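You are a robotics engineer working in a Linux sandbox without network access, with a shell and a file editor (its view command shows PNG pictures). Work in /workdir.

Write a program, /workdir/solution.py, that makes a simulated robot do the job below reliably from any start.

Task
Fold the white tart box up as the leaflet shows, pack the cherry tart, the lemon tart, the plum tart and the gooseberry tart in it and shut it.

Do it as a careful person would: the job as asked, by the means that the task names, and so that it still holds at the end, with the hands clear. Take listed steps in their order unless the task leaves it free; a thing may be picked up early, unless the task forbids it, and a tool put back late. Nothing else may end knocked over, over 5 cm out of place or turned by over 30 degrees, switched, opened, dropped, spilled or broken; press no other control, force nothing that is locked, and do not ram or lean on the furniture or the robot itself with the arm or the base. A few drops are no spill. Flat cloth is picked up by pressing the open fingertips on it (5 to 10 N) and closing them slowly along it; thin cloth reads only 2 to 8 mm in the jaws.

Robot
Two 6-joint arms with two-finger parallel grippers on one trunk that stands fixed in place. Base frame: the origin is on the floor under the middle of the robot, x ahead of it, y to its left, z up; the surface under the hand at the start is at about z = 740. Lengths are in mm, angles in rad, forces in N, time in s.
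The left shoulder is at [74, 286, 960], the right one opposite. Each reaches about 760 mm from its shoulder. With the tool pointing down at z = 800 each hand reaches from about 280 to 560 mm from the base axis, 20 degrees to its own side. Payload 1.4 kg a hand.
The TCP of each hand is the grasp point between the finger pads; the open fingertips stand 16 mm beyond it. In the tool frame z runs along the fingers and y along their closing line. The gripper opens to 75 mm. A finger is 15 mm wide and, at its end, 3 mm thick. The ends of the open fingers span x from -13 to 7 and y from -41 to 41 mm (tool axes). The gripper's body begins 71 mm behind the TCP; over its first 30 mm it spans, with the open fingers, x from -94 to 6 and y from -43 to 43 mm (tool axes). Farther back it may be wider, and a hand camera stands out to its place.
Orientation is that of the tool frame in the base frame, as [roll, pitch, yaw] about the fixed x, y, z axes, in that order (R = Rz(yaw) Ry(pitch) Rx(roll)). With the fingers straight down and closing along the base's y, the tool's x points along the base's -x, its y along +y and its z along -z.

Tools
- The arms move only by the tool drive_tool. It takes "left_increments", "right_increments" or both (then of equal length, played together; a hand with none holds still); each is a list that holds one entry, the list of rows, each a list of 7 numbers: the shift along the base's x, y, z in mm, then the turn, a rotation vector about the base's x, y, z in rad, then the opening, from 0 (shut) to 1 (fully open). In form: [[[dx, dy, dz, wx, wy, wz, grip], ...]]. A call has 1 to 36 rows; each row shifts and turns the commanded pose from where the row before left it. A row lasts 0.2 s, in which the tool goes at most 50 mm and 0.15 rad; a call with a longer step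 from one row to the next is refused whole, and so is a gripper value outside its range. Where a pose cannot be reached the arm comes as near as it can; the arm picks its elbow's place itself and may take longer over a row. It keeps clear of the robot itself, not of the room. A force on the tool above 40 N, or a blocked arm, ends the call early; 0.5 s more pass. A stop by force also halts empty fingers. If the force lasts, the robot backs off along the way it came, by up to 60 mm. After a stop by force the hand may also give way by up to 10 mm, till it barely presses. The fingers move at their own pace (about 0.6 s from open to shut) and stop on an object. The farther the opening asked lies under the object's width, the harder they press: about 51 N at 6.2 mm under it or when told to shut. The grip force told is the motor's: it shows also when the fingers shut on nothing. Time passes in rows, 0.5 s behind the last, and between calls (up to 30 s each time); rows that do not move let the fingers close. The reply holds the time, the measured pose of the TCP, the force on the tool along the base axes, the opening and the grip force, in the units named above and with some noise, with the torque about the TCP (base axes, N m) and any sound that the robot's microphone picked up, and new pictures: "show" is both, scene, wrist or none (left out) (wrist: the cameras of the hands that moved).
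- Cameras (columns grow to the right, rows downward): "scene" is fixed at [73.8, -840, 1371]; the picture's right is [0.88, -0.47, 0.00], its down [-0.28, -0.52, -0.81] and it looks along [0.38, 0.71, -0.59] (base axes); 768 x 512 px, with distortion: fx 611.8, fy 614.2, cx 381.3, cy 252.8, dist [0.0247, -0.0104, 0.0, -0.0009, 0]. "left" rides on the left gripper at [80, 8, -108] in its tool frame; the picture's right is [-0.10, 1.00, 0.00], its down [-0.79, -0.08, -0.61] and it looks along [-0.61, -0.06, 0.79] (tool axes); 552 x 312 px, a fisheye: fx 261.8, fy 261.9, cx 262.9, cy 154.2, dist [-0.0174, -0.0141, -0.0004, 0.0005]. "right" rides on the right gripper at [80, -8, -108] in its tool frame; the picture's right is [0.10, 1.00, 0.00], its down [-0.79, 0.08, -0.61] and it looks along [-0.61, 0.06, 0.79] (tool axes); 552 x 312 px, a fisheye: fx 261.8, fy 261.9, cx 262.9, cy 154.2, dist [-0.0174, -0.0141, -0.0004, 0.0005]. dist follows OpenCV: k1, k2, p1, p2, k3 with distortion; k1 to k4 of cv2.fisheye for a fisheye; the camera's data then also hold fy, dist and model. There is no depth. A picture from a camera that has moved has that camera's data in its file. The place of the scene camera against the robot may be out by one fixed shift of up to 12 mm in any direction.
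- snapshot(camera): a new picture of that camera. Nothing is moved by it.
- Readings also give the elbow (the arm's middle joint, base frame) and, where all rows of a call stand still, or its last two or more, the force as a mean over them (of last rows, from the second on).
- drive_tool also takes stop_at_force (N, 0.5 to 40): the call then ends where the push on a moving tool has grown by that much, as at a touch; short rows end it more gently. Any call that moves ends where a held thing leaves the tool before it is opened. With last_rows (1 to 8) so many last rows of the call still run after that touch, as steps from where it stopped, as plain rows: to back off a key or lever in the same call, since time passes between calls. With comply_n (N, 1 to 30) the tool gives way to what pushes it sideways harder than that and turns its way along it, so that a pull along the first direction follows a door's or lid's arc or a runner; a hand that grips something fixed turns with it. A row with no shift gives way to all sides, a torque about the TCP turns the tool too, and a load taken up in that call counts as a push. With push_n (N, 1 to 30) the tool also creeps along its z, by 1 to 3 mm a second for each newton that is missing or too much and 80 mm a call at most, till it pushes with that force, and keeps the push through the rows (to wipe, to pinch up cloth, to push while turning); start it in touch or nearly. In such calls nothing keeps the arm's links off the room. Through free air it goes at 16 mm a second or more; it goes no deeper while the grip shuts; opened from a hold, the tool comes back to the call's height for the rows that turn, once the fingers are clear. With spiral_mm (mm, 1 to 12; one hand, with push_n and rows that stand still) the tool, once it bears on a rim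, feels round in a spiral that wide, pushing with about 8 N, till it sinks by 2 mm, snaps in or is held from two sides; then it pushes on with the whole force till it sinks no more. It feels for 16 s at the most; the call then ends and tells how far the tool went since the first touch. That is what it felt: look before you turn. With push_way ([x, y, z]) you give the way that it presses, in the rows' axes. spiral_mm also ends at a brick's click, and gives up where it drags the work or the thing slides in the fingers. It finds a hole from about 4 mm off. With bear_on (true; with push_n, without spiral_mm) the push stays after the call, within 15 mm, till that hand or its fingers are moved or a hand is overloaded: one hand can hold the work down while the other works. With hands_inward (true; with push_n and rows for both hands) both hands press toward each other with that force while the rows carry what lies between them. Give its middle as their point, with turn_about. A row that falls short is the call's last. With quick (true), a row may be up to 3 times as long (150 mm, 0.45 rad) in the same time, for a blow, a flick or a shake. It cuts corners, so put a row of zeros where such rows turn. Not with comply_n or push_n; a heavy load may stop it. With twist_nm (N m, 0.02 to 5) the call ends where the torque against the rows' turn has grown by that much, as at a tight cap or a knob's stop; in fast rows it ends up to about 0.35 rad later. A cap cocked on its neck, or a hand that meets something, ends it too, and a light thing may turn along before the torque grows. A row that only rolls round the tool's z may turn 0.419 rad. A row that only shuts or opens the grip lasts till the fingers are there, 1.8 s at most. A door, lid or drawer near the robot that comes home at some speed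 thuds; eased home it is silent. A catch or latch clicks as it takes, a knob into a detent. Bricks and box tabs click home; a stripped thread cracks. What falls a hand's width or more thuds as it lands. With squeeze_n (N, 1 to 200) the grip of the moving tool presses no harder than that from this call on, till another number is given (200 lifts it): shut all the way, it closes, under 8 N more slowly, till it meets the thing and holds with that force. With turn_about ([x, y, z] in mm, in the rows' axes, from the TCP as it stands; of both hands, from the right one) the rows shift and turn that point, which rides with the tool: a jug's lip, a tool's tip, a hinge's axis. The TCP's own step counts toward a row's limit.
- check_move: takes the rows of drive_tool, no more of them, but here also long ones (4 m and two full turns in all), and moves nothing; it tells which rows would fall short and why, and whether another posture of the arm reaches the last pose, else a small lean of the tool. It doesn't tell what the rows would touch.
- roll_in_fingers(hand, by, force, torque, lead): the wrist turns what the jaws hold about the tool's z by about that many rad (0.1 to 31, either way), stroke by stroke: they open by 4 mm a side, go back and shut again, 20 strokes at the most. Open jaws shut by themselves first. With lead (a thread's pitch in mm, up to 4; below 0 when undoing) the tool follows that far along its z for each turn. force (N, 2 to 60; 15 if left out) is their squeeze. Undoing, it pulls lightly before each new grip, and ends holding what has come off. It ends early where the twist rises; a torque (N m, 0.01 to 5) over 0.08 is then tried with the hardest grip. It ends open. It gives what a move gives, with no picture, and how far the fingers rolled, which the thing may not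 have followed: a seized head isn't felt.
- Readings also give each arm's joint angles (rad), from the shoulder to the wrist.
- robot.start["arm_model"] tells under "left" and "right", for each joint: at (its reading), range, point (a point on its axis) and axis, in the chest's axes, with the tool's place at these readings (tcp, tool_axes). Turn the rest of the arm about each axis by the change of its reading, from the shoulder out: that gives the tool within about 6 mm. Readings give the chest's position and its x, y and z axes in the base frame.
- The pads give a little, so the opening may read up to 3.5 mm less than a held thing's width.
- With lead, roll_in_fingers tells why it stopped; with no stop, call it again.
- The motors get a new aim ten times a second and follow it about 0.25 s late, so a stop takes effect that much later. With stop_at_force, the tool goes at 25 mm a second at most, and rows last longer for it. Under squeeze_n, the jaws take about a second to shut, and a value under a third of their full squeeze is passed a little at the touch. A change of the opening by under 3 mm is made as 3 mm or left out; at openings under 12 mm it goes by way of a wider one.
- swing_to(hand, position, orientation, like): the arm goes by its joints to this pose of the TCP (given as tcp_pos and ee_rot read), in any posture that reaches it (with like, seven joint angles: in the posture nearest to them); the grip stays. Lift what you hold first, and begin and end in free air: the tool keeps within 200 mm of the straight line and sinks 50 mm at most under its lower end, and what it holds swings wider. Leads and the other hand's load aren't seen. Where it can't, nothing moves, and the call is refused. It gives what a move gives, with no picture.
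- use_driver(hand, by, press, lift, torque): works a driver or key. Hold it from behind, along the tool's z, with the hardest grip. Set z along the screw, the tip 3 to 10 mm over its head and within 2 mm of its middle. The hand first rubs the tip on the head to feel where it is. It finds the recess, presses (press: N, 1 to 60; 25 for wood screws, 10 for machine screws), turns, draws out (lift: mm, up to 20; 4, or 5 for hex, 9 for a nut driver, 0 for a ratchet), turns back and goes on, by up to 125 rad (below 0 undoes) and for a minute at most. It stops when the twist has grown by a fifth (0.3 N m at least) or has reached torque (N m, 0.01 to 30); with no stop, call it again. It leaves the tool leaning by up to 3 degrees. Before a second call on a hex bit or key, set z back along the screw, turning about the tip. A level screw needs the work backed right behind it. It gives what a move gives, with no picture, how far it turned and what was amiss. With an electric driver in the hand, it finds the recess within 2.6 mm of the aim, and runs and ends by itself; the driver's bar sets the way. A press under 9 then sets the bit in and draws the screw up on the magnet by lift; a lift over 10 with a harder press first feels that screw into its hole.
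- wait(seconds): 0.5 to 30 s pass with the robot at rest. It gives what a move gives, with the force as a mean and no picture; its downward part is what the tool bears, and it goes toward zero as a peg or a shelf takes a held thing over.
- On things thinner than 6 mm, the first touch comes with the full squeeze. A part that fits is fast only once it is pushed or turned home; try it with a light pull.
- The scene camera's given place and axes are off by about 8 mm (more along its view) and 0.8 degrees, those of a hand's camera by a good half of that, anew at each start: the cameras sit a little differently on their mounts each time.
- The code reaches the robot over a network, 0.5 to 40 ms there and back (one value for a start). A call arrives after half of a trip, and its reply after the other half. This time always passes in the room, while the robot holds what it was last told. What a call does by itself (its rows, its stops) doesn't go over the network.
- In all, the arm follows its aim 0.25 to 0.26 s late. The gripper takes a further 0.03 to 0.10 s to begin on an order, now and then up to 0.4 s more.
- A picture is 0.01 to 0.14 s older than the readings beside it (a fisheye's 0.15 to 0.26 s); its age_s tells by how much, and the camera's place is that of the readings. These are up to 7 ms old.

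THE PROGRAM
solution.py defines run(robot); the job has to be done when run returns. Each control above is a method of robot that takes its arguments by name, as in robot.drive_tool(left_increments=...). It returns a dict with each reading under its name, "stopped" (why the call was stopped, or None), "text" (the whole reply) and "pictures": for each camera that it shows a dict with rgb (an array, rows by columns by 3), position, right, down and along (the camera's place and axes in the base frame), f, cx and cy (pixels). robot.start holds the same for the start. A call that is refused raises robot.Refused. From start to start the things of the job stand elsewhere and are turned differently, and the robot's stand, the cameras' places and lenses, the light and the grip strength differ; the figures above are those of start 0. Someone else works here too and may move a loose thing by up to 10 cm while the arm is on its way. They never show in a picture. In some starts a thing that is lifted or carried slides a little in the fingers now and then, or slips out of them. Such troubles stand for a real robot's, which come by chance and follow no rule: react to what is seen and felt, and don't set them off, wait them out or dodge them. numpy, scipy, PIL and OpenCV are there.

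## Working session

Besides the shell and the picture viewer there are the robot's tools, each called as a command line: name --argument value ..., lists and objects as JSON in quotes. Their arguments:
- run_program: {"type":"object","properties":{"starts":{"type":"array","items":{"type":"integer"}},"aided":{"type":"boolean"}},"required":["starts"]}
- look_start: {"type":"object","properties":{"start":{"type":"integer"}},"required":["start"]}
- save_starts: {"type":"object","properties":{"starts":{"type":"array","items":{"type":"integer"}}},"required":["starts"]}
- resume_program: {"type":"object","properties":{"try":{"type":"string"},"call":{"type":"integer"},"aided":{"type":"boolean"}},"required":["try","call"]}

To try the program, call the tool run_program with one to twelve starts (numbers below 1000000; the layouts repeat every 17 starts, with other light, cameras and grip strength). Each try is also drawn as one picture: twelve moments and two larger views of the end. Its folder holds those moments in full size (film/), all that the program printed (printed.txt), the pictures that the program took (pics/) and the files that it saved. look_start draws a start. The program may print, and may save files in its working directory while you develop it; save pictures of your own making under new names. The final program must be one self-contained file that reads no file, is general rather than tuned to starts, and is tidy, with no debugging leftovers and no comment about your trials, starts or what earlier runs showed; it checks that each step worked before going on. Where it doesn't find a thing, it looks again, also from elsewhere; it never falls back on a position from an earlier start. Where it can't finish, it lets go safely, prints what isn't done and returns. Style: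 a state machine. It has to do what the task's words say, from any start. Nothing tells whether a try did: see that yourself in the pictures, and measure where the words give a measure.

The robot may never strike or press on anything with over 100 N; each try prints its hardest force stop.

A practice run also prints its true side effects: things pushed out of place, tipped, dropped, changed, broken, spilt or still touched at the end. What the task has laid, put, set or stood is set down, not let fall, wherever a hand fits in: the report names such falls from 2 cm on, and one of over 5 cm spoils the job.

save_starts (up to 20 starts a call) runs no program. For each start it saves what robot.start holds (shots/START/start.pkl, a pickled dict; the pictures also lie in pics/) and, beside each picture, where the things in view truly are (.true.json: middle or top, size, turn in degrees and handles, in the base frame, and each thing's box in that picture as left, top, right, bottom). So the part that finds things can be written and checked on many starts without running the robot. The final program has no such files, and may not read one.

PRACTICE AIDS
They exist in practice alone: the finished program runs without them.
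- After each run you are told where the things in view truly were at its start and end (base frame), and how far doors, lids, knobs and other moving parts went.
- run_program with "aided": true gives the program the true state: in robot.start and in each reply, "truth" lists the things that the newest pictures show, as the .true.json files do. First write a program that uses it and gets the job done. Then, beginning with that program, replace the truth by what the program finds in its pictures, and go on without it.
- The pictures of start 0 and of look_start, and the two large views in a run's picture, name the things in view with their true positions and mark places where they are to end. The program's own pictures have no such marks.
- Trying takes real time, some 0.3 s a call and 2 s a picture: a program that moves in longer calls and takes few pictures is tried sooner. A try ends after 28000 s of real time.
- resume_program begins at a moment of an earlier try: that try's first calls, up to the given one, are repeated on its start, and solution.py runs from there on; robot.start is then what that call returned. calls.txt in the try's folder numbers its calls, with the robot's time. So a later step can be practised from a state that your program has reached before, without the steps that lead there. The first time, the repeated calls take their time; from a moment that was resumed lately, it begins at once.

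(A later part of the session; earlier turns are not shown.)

resume_program --try "059_start14" --call 440 --aided true

```text
start 14: the program ran to its end; ended at 940 s after 47 calls; force stops 0; side effects: gk carton front is still touched; gk carton inner is still touched; gk carton right side is still touched; picture: runs/064_start14/film.png
truly, at the start (base frame, mm): white tart box middle [415.0, 49.0, 741.0], turned 170.0 degrees; cherry tart middle [439.0, 442.0, 750.0], turned 147.0 degrees; white tart box inside top [414.0, 47.0, 743.0], turned 170.0 degrees; lemon tart middle [543.0, 374.0, 750.0], turned -117.0 degrees; plum tart middle [332.0, -359.0, 750.0], turned -134.0 degrees; gooseberry tart middle [640.0, -308.0, 750.0], turned 64.0 degrees; white tart box right front ear middle [330.0, 179.0, 741.0], turned to -0.0 degrees (shut 90.0, open 0.0); white tart box wall top middle [440.0, 187.0, 741.0], turned to -0.0 degrees (shut 90.0, open 0.0); white tart box front wall middle [435.0, 159.0, 741.0], turned to -0.0 degrees (shut 90.0, open 0.0); white tart box inner wall middle [445.0, 215.0, 741.0], turned to -0.0 degrees (shut 90.0, open 0.0); white tart box right lid wing middle [279.0, -153.0, 741.0], turned to 0.0 degrees (shut 90.0, open 0.0); white tart box right side middle [309.0, 68.0, 741.0], turned to -0.0 degrees (shut 90.0, open 0.0); white tart box right back ear middle [289.0, -42.0, 741.0], turned to 0.0 degrees (shut 90.0, open 0.0); white tart box lid middle [375.0, -167.0, 741.0], turned to 0.0 degrees (shut 90.0, open 0.0); white tart box back wall middle [394.0, -62.0, 741.0], turned to -0.0 degrees (shut 90.0, open 0.0); white tart box lid flap middle [356.0, -268.0, 741.0], turned to 0.0 degrees (shut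 90.0, open 0.0)
truly, at the end (base frame, mm): white tart box middle [387.0, 60.0, 741.0], turned 166.0 degrees; cherry tart middle [439.0, 442.0, 750.0], turned 147.0 degrees; white tart box inside top [386.0, 58.0, 743.0], turned 166.0 degrees; lemon tart middle [543.0, 374.0, 750.0], turned -117.0 degrees; plum tart middle [332.0, -359.0, 750.0], turned -134.0 degrees; gooseberry tart middle [640.0, -308.0, 750.0], turned 64.0 degrees; white tart box left front ear middle [459.0, 128.0, 768.0], turned to 89.9 degrees (shut 90.0, open 0.0); white tart box right side middle [307.0, 80.0, 767.0], turned to 87.4 degrees (shut 90.0, open 0.0); white tart box wall top middle [407.0, 141.0, 795.0], turned to 36.9 degrees (shut 90.0, open 0.0); white tart box inner wall middle [405.0, 132.0, 774.0], turned to 125.4 degrees (shut 90.0, open 0.0); white tart box front wall middle [408.0, 144.0, 767.0], turned to 90.5 degrees (shut 90.0, open 0.0); white tart box right front ear middle [355.0, 153.0, 768.0], turned to 89.9 degrees (shut 90.0, open 0.0); white tart box left side middle [467.0, 40.0, 767.0], turned to 87.5 degrees (shut 90.0, open 0.0); white tart box right back ear middle [314.0, -8.0, 768.0], turned to 90.0 degrees (shut 90.0, open 0.0); white tart box back wall middle [360.0, -49.0, 741.0], turned to 0.0 degrees (shut 90.0, open 0.0); white tart box left back ear middle [419.0, -34.0, 768.0], turned to 90.3 degrees (shut 90.0, open 0.0)
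truly, parts that move: white tart box right front ear turns from 90 (shut) to 0 (open) degrees: -0 at the start, -0 to 100.4 on the way, 89.9 at the end; white tart box wall top turns from 90 (shut) to 0 (open) degrees: -0 at the start, -0 to 36.9 on the way, 36.9 at the end; white tart box front wall turns from 90 (shut) to 0 (open) degrees: -0 at the start, -0 to 92.4 on the way, 90.5 at the end; white tart box inner wall turns from 90 (shut) to 0 (open) degrees: -0 at the start, -0 to 125.7 on the way, 125.4 at the end; white tart box right lid wing turns from 90 (shut) to 0 (open) degrees: 0 at the start, 0 to 0 on the way, 0 at the end; white tart box right side turns from 90 (shut) to 0 (open) degrees: -0 at the start, -0 to 87.4 on the way, 87.4 at the end; white tart box right back ear turns from 90 (shut) to 0 (open) degrees: 0 at the start, 0 to 90 on the way, 90 at the end; white tart box lid turns from 90 (shut) to 0 (open) degrees: 0 at the start, 0 to 0 on the way, -0 at the end
[-2.9  0.8  0.4] [ 0. -1. -3.] w32 g0 #450  [388, 55] y-13 fr=91 ri=12 in=33 NS=77 NFE=92
[-2.1 -1.9  0.1] [-0.3  0.2 -4.8] w43 g1 #452  [388, 55] y-13 fr=92 ri=18 in=54 NS=77 NFE=98
[-3.2 -3.3 -3.2] [ -0.5  -1.7 -12. ] w46 g0 #456  [388, 55] y-13 fr=92 ri=16 in=74 NS=78 NFE=100
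[ -2.6  -1.6 -11.1] [ -0.1  -3.2 -17.7] w38 g0 #460  [388, 55] y-13 fr=92 ri=16 in=78 NS=80 NFE=100
[ -2.7   2.8 -17.9] [  0.5  -3.2 -17.7] w30 g2 #464  [388, 55] y-13 fr=92 ri=15 in=85 NS=81 NFE=99
[-2.8  1.7 -9.4] [  0.9  -2.8 -17.8] w20 g15 #468  [388, 55] y-13 fr=90 ri=20 in=117 NS=84 NFE=90
#470  [388, 55] y-13 fr=90 ri=30 in=126 NS=86 NFE=90
13.0 23.1
#472  [388, 55] y-13 fr=90 ri=32 in=126 NS=87 NFE=90
  #474 >> None right hand out of reach, approached as far as the arm can: row 12 (row 12: the arm would meet the other arm; short by 10.0 mm and 0.0 rad)
  #475 q0.82 ri 36/55
  #476 >> None right hand out of reach, approached as far as the arm can: row 1 (row 1: the arm would meet the other arm; short by 10.0 mm and 0.017 rad)
  #477 >> None right hand out of reach, approached as far as the arm can: row 1 (row 1: the arm would meet the other arm; short by 36.0 mm and 0.017 rad)
  #478 >> None right hand out of reach, approached as far as the arm can: row 1 (row 1: the arm would meet the other arm; short by 39.0 mm and 0.017 rad)
  #479 >> None right hand out of reach, approached as far as the arm can: row 1 (row 1: the arm would meet the other arm; short by 38.0 mm and 0.017 rad)
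4 [ 5.  44.8  4.7] [0.5, 0.0, 0.1] #481  [387, 58] y-14 fr=90 ri=36 in=125 NS=87 NFE=90
12 [ 2.3 44.6 10.7] [1.5, -0.3, 7.8] #483  [387, 58] y-14 fr=90 ri=36 in=125 NS=87 NFE=90
19 [ 0.9 44.6 14.3] [4.3, 0.4, 15.6] #485  [387, 58] y-14 fr=90 ri=37 in=125 NS=87 NFE=90
26 [-3.9 47.5 21.3] [6.7, 0.0, 22.5] #487  [387, 58] y-14 fr=90 ri=37 in=125 NS=87 NFE=90
```

```bash
cd /workdir; ls; ls w w/src; wc -l w/src/*.py w/*.py solution.py; cat solution.py
```

```text
pics
runs
shots
solution.py
start0
w
w:
__pycache__
base.py
blank.png
build.py
coll.pkl
dev.py
dr.py
dry.py
dry2.py
f2.py
feas.py
fitc.py
fitc2.out
fitc2.py
fitc3.py
fm.py
fr.py
geo.py
harness.py
kin.py
leaf.png
m.png
m1.png
m2.png
mont.py
ops.py
ops2.py
pnp.pkl
sol.py
src
t1.py
t10.py
t11.py
t12.py
t13.py
t2.py
t3.py
t4.py
t5.py
t6.py
t7.py
t8.py
t9.py
top.py
vis.py

w/src:
a_arm.py
b_see.py
c_move.py
d_plan.py
e_job.py
   213 w/src/a_arm.py
   441 w/src/b_see.py
   102 w/src/c_move.py
   226 w/src/d_plan.py
   214 w/src/e_job.py
    51 w/base.py
     3 w/build.py
   113 w/dev.py
     3 w/dr.py
    24 w/dry.py
    41 w/dry2.py
    10 w/f2.py
    26 w/feas.py
    31 w/fitc.py
    34 w/fitc2.py
    29 w/fitc3.py
    17 w/fm.py
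    15 w/fr.py
    24 w/geo.py
    82 w/harness.py
    24 w/kin.py
    15 w/mont.py
    45 w/ops.py
    89 w/ops2.py
  1196 w/sol.py
    12 w/t1.py
     6 w/t10.py
     9 w/t11.py
    13 w/t12.py
    11 w/t13.py
    17 w/t2.py
    24 w/t3.py
    26 w/t4.py
    29 w/t5.py
     8 w/t6.py
    20 w/t7.py
     5 w/t8.py
    15 w/t9.py
    17 w/top.py
   144 w/vis.py
    19 solution.py
  3443 total
import sys; sys.path.insert(0,'/workdir/w')
from harness import *
def run(robot):
    j,tap=load('059',440,robot); Tap.strict=False; box=j.box; Tap.mute=('NBE','FBE','FS','FFE')
    plan=WallRoll(box,'left',42, 0, 5, 25); hand='left'
    j.follow({hand:[plan.hover]}); j.look(hand); plan=WallRoll(box,*plan.variant)
    j.follow({hand:[plan.hover,plan.near._replace(at=plan.near.at+15*Z)]}); j.settle({hand:plan.near})
    j.follow({hand:plan.lift},step=8,squeeze_n=28)
    j.push_along(hand,plan.roll,18)
    j.follow({hand:plan.pinch},step=8,squeeze_n=28); tap.peek()
    j.follow({hand:[w._replace(opening=10,force=0*Z) for w in plan.pinch[:3]]}); print(j.reply['left_opening'],j.reply['left_grip_force']); tap.peek()
    for n,a in (('front',90),('rim',58),('inner',121),('near side',88),('far side',88)): box.expect(n,a,2)
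    hold=Hold(box,'right', -30, 35, 20, 15, 17); j.release(hold)
    p=RimPress(box,'right',-70,90,10,-25)
    j.follow({'right':[p.hover,p.near._replace(at=p.near.at+10*Z)]}); j.look('right'); j.note('rim')
    p=RimPress(box,*p.variant); j.settle({'right':p.near})
    for f in (4,12,19,26):
        w=p.press._replace(force=-f*Z); j.follow({'right':[w]},step=6); print(f,box.R.T@j.arms['right'].shortfall(w)[0],j.reply['right_force'],end=' '); tap.peek()
    save(j,tap)
```

```bash
cd /workdir/w; cat src/a_arm.py src/c_move.py
```

```text
"""Folds the white tart box, packs the four tarts in it and shuts it.

Lengths are in mm, forces in N, joint angles in rad; tool and fold angles are in degrees.
"""
import copy
import itertools
from collections import namedtuple

import cv2
import numpy as np
from scipy.spatial.distance import cdist
from scipy.spatial.transform import Rotation

X, Y, Z = np.eye(3)
TABLE = 740.0
HANDS = ('left', 'right')


class Trouble(Exception):
    """The job cannot go on."""


# ---------------------------------------------------------------- geometry

def vec(*v):
    return np.array(v, float)


def unit(v):
    return v / (np.linalg.norm(v, axis=-1, keepdims=True) + 1e-12)


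def sin(deg):
    return np.sin(np.radians(deg))


def cos(deg):
    return np.cos(np.radians(deg))


def rot(w):
    return cv2.Rodrigues(np.array(w, float))[0]


def turn(axis, deg):
    return rot(axis * np.radians(deg))


def rotvec(R):
    return Rotation.from_matrix(R).as_rotvec()


def ori(yaw=0, pitch=0, roll=0):
    """Tool axes: fingers down and camera toward -x at zero; pitch leans the hand to the camera's side."""
    return turn(Z, yaw) @ turn(X, roll) @ turn(Y, 180 - pitch)


def other(hand):
    return HANDS[hand == 'left']


# ---------------------------------------------------------------- the arms

JOINTS = [0, 1, 3, 4, 5, 6]
SERVO = vec(80, 80, 80, 10, 10, 10) * 1000
FLEX = vec(0.05, 0.05, 0.12, 0.07, 0.07, 0.1) / SERVO
FRICTION = vec(3.5, 12, 7.5, 6.5, 7.5, 5.5) / 1000
LEVER = vec(1.5, 2, 1.5, 1, 1, 0.5)
SHOULDER, UPPER, FORE, WRIST, ELBOW_SET = 20.0, 264.0, 252.24, 74.0, 0.2402
WRIST_IN_TOOL = vec(-44.05, 0, -166.3)
OPEN = 75.0
TIP = vec(0, 0, 16)

# Spheres that wrap a hand and forearm: link, centre, radius, and the way they ride with the fingers.
HULL = np.array(
    [(0, x, s * y, z, r, s * ride) for s in (-1, 1) for x, y, z, r, ride in (
        (-3, 2, 10, 7, 1), (-7, 6, -18, 11, 1), (-5, 14, -46, 12, 1), (-35, 8, -42, 12, 1),
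        (-90, 25, -62, 7, -1), (2, 33, -76, 6, 1), (-50, 44, -86, 8, 0), (-92, 33, -82, 9, 0))]
    + [(0, -44, 0, -100, 28, 0), (0, -43, 0, -159, 32, 0), (0, 88, 0, -124, 15, 0), (0, 40, 0, -125, 9, 0),
       (1, 72, 0, 0, 32, 0), (1, 13, 0, 4, 31, 0), (2, 0, 8, 8, 48, 0), (2, 0, 70, 50, 31, 0),
       (3, 0, 9, -14, 49, 0), (3, 0, 0, -95, 32, 0), (3, 0, 0, -170, 30, 0)])
HULL_LINK, HULL_RADIUS = HULL[:, 0].astype(int), HULL[:, 4]

Way = namedtuple('Way', 'at R opening force point', defaults=(np.zeros(3), TIP))
Way.__doc__ = 'The tool with axes R, its own spot `point` at `at`, exerting `force` there.'


class Arm:
    """One arm: its kinematics, what is known of its errors, and what it was last told."""

    def __init__(self, name, start):
        self.name = name
        self.side = 1 if name == 'left' else -1
        self.root = vec(60, 300 * self.side, 960)
        self.limits = np.array(start['arm_model'][name]['range'])[JOINTS]
        self.errors = np.zeros(18)
        self.read(start)
        self.let_go()

    def read(self, reply):
        self.q = np.array(reply[self.name + '_joint angles'])[JOINTS]
        self.tcp = np.array(reply[self.name + '_tcp_pos'])
        self.axes = Rotation.from_euler('xyz', reply[self.name + '_ee_rot']).as_matrix()
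        self.opening = reply[self.name + '_opening']

    def let_go(self):
        """Takes the present readings as the command, as the robot does after a stop."""
        self.command = self.tcp, self.axes
        self.aim = self.q.copy()
        self.lead = np.zeros(6)
        self.torque = np.zeros(6)
        self.force = np.zeros(3)
        self.asked = min(self.opening, OPEN)

    @property
    def offset(self):
        return self.errors[:6] + self.errors[6:12]

    def true_joints(self):
        return self.q + self.offset - FLEX * self.torque

    def forward(self, q):
        """The TCP, the tool's axes, and a point on and the direction of each joint's axis."""
        s = self.side
        out = vec(np.cos(q[0]), -s * np.sin(q[0]), 0)
        across = vec(-out[1], out[0], 0)
        link = lambda a: np.sin(a) * out + np.cos(a) * Z
        shoulder = self.root + SHOULDER * out
        elbow = shoulder + UPPER * link(q[1])
        cuff = elbow + FORE * link(q[1] + q[2] - ELBOW_SET)
        lean = q[1] + q[2] + q[3]
        wrist = cuff + WRIST * link(lean)
        n = link(lean + np.pi / 2)
        z = np.sin(q[4]) * link(lean) - s * np.cos(q[4]) * across
        m = np.cos(q[4]) * s * link(lean) + np.sin(q[4]) * across
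        c6, s6 = np.cos(q[5]), s * np.sin(q[5])
        R = np.array([c6 * n - s6 * m, s6 * n + c6 * m, z]).T
        return (wrist - R @ WRIST_IN_TOOL, R, np.array([self.root, shoulder, elbow, cuff, wrist, wrist]),
                np.array([-s * Z, across, across, across, -s * n, -s * z]))

    def inverse(self, tcp, R):
        """The joint angles for a pose, and the reach that is left over."""
        s = self.side
        w = tcp + R @ WRIST_IN_TOOL - self.root
        a = np.arctan2(w[1], w[0])
        out, across, z = vec(np.cos(a), np.sin(a), 0), vec(-np.sin(a), np.cos(a), 0), R[:, 2]
        lean = np.arctan2(z @ out, z[2]) % (2 * np.pi)
        n = np.cos(lean) * out - np.sin(lean) * Z
        r, h = w @ out - SHOULDER - WRIST * np.sin(lean), w[2] - WRIST * np.cos(lean)
        d = np.hypot(r, h)
        bend = np.arccos(np.clip((d * d - UPPER ** 2 - FORE ** 2) / (2 * UPPER * FORE), -1, 1))
        up = np.arctan2(r, h) - np.arctan2(FORE * np.sin(bend), UPPER + FORE * np.cos(bend))
        q = vec(-s * a, up, bend + ELBOW_SET, lean - up - bend - ELBOW_SET,
                np.arccos(np.clip(-s * z @ across, -1, 1)), s * np.arctan2(n @ R[:, 1], n @ R[:, 0]))
        return q, UPPER + FORE - d

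    def solve(self, way):
        """True joint angles and joint torques for a way point, and how far it is from being out of reach."""
        q, spare = self.inverse(way.at - way.R @ way.point, way.R)
        torque = np.zeros(6)
        if np.any(way.force):
            _, _, points, axes = self.forward(q)
            torque = np.cross(axes, way.at - points) @ way.force
        told = q - self.offset + (FLEX + 1 / SERVO) * torque
        low, high = np.minimum(told, q - self.offset + 0.03), np.maximum(told, q - self.offset - 0.03)
        room = min((low - self.limits[:, 0]).min(), (self.limits[:, 1] - high).min(), low[2] - ELBOW_SET - 0.2)
        return q, torque, min(200 * room + min(spare, 0), 100 * (0.52 - np.linalg.norm(torque / SERVO * LEVER)))

    def links(self, q):
        """Origins and axes of the tool, the wrist, the cuff and the forearm."""
        tcp, R, points, axes = self.forward(q)
        pairs = ((self.side * axes[4], R[:, 2]), (axes[3], unit(points[4] - points[3])),
                 (axes[3], unit(points[3] - points[2])))
        return points[[0, 4, 3, 3]] + np.outer([1, 0, 0, 0], tcp - points[0]), \
            np.array([R] + [np.array([x, np.cross(z, x), z]).T for x, z in pairs])

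    def hull(self, q, opening):
        origins, frames = self.links(q)
        centres = HULL[:, 1:4] + np.outer(HULL[:, 5], Y) * opening / 2
        return origins[HULL_LINK] + np.einsum('nij,nj->ni', frames[HULL_LINK], centres)

    def here(self, point=TIP):
        """The way point that the arm is holding."""
        tcp, R = self.forward(self.aim + self.offset)[:2]
        return Way(tcp + R @ point, R, self.asked, self.force, point)

    def shortfall(self, way):
        """How far the tool is from a way point, and the further force that would take it there."""
        tcp, R, points, axes = self.forward(self.true_joints())
        miss = way.at - tcp - R @ way.point
        J = np.cross(axes, way.at - points)
        return miss, np.linalg.solve(J.T @ (J * (FLEX + 1 / SERVO)[:, None]), miss)

    def row(self, way):
        """The drive row that takes the arm on to a way point, with friction and give allowed for."""
        q, self.torque, _ = self.solve(way)
        aim = q - self.offset
        self.lead = np.clip(self.lead + 8 * (aim - self.aim), -FRICTION, FRICTION)
        self.aim, self.force, self.asked = aim, way.force, way.opening
        tcp, R = self.forward(aim + self.lead + (FLEX + 1 / SERVO) * self.torque)[:2]
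        row = [*(tcp - self.command[0]), *rotvec(R @ self.command[1].T), np.clip(way.opening / OPEN, 0, 1)]
        self.command = tcp, R
        return np.array(row)

    def correct(self):
        """Makes up for what the joints fell short of their aim in free air; gives the miss at the fingertips."""
        miss = self.aim - self.q
        wrong = np.abs(miss) > 0.0015
        overshot = np.where(miss * self.lead < 0, 0.4 * miss.clip(-0.008, 0.008), 0)
        self.command = self.forward(self.aim + self.lead - (miss - overshot) * wrong)[:2]
        self.lead = np.where(wrong, np.sign(miss) * FRICTION, self.lead)
        (a, A), (b, B) = self.forward(self.aim)[:2], self.forward(self.q)[:2]
        return np.linalg.norm(a - b + (A - B) @ TIP)


# ---------------------------------------------------------------- moving

def between(a, b, step, twist):
    """How many rows it takes from one way point to the next."""
    return max(1, int(np.ceil(max(
        np.linalg.norm(b.at - a.at) / step, np.linalg.norm(rotvec(b.R @ a.R.T)) / twist,
        np.linalg.norm(b.force - a.force) / 2.5))))


def blend(a, b, share):
    return Way(a.at + (b.at - a.at) * share, rot(rotvec(b.R @ a.R.T) * share) @ a.R, b.opening,
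               a.force + (b.force - a.force) * share, b.point)


def by_point(way, point):
    """The same way point, told by another spot of the tool."""
    return way._replace(at=way.at + way.R @ (point - way.point), point=point)


class Rig:
    """The robot's two arms and cameras."""

    def __init__(self, robot):
        self.robot = robot
        self.arms = {h: Arm(h, robot.start) for h in HANDS}
        self.box = Tracker(self.arms, robot.start)

    def take(self, reply):
        for arm in self.arms.values():
            arm.read(reply)
        self.reply = reply
        return reply

    def drive(self, ways, **options):
        """Drives one row to each way point; tells whether all were played."""
        rows = {h: [] for h in ways}
        for i in range(max(len(w) for w in ways.values())):
            steps = {h: self.arms[h].row(w[min(i, len(w) - 1)]) for h, w in ways.items()}
            parts = 1 + int(max(max(np.linalg.norm(s[:3]) / 49, np.linalg.norm(s[3:6]) / 0.148) for s in steps.values()))
            for h, step in steps.items():
                rows[h] += [np.r_[step[:6] / parts, step[6]].tolist()] * parts
        for first in range(0, len(rows[h]), 36):
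            calls = {h + '_increments': [rows[h][first:first + 36]] for h in ways}
            reply = self.take(self.robot.drive_tool(**calls, show='none', **options))
            if reply['stopped']:
                for h in ways:
                    self.arms[h].let_go()
                return False
        return True

    def follow(self, paths, step=30.0, twist=0.11, **options):
        """Takes the hands along straight lines through their way points, in step with each other."""
        rows = {h: [] for h in paths}
        now = {h: self.arms[h].here() for h in paths}
        for i in range(max(len(p) for p in paths.values())):
            goals = {h: p[min(i, len(p) - 1)] for h, p in paths.items()}
            now = {h: by_point(now[h], goals[h].point) for h in paths}
            count = max(between(now[h], goals[h], step, twist) for h in paths)
            for h in paths:
                rows[h] += [blend(now[h], goals[h], (k + 1) / count) for k in range(count)]
            now = goals
        return self.drive(rows, **options)

    def push_along(self, hand, ways, most, **options):
        """Follows way points against a load, pushing harder, up to `most`, wherever the tool falls short."""
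        extra = np.zeros(3)
        for way in ways:
            for _ in range(3):
                force = way.force + extra
                force *= min(1, most / (np.linalg.norm(force) + 1e-6))
                if not self.follow({hand: [way._replace(force=force)]}, step=8, **options):
                    return False
                miss, wanting = self.arms[hand].shortfall(way)
                extra = force - way.force + 0.7 * wanting * min(1, 5 / np.linalg.norm(wanting))
                if np.linalg.norm(miss) < 5:
                    break
            self.watch(hand, miss, force)
        return True

    def swing(self, goals):
        """Takes the hands to their goals by even turns of the joints."""
        ends = {h: (self.arms[h].aim + self.arms[h].offset, self.arms[h].solve(g)[0]) for h, g in goals.items()}
        pace = vec(0.06, 0.06, 0.07, 0.09, 0.11, 0.11)
        count = 1 + int(max(np.linalg.norm((b - a) / pace) for a, b in ends.values()))
        return self.drive({h: [Way(*self.arms[h].forward(q)[:2], goals[h].opening, point=np.zeros(3))
                               for q in np.linspace(a, b, count + 1)[1:]] for h, (a, b) in ends.items()})

    def view(self, hand):
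        view = View(self.robot.snapshot(camera=hand)['pictures'][hand])
        self.box.forget_play(hand)
        self.box.see_fingers(hand, view)
        return view

    def settle(self, goals):
        """Brings hands that are in free air right to their way points."""
        self.follow({h: [goal] for h, goal in goals.items()})
        for _ in range(3):
            if max([self.arms[h].correct() for h in goals]) < 1.0:
                break
            self.drive({h: [goal] for h, goal in goals.items()})
```

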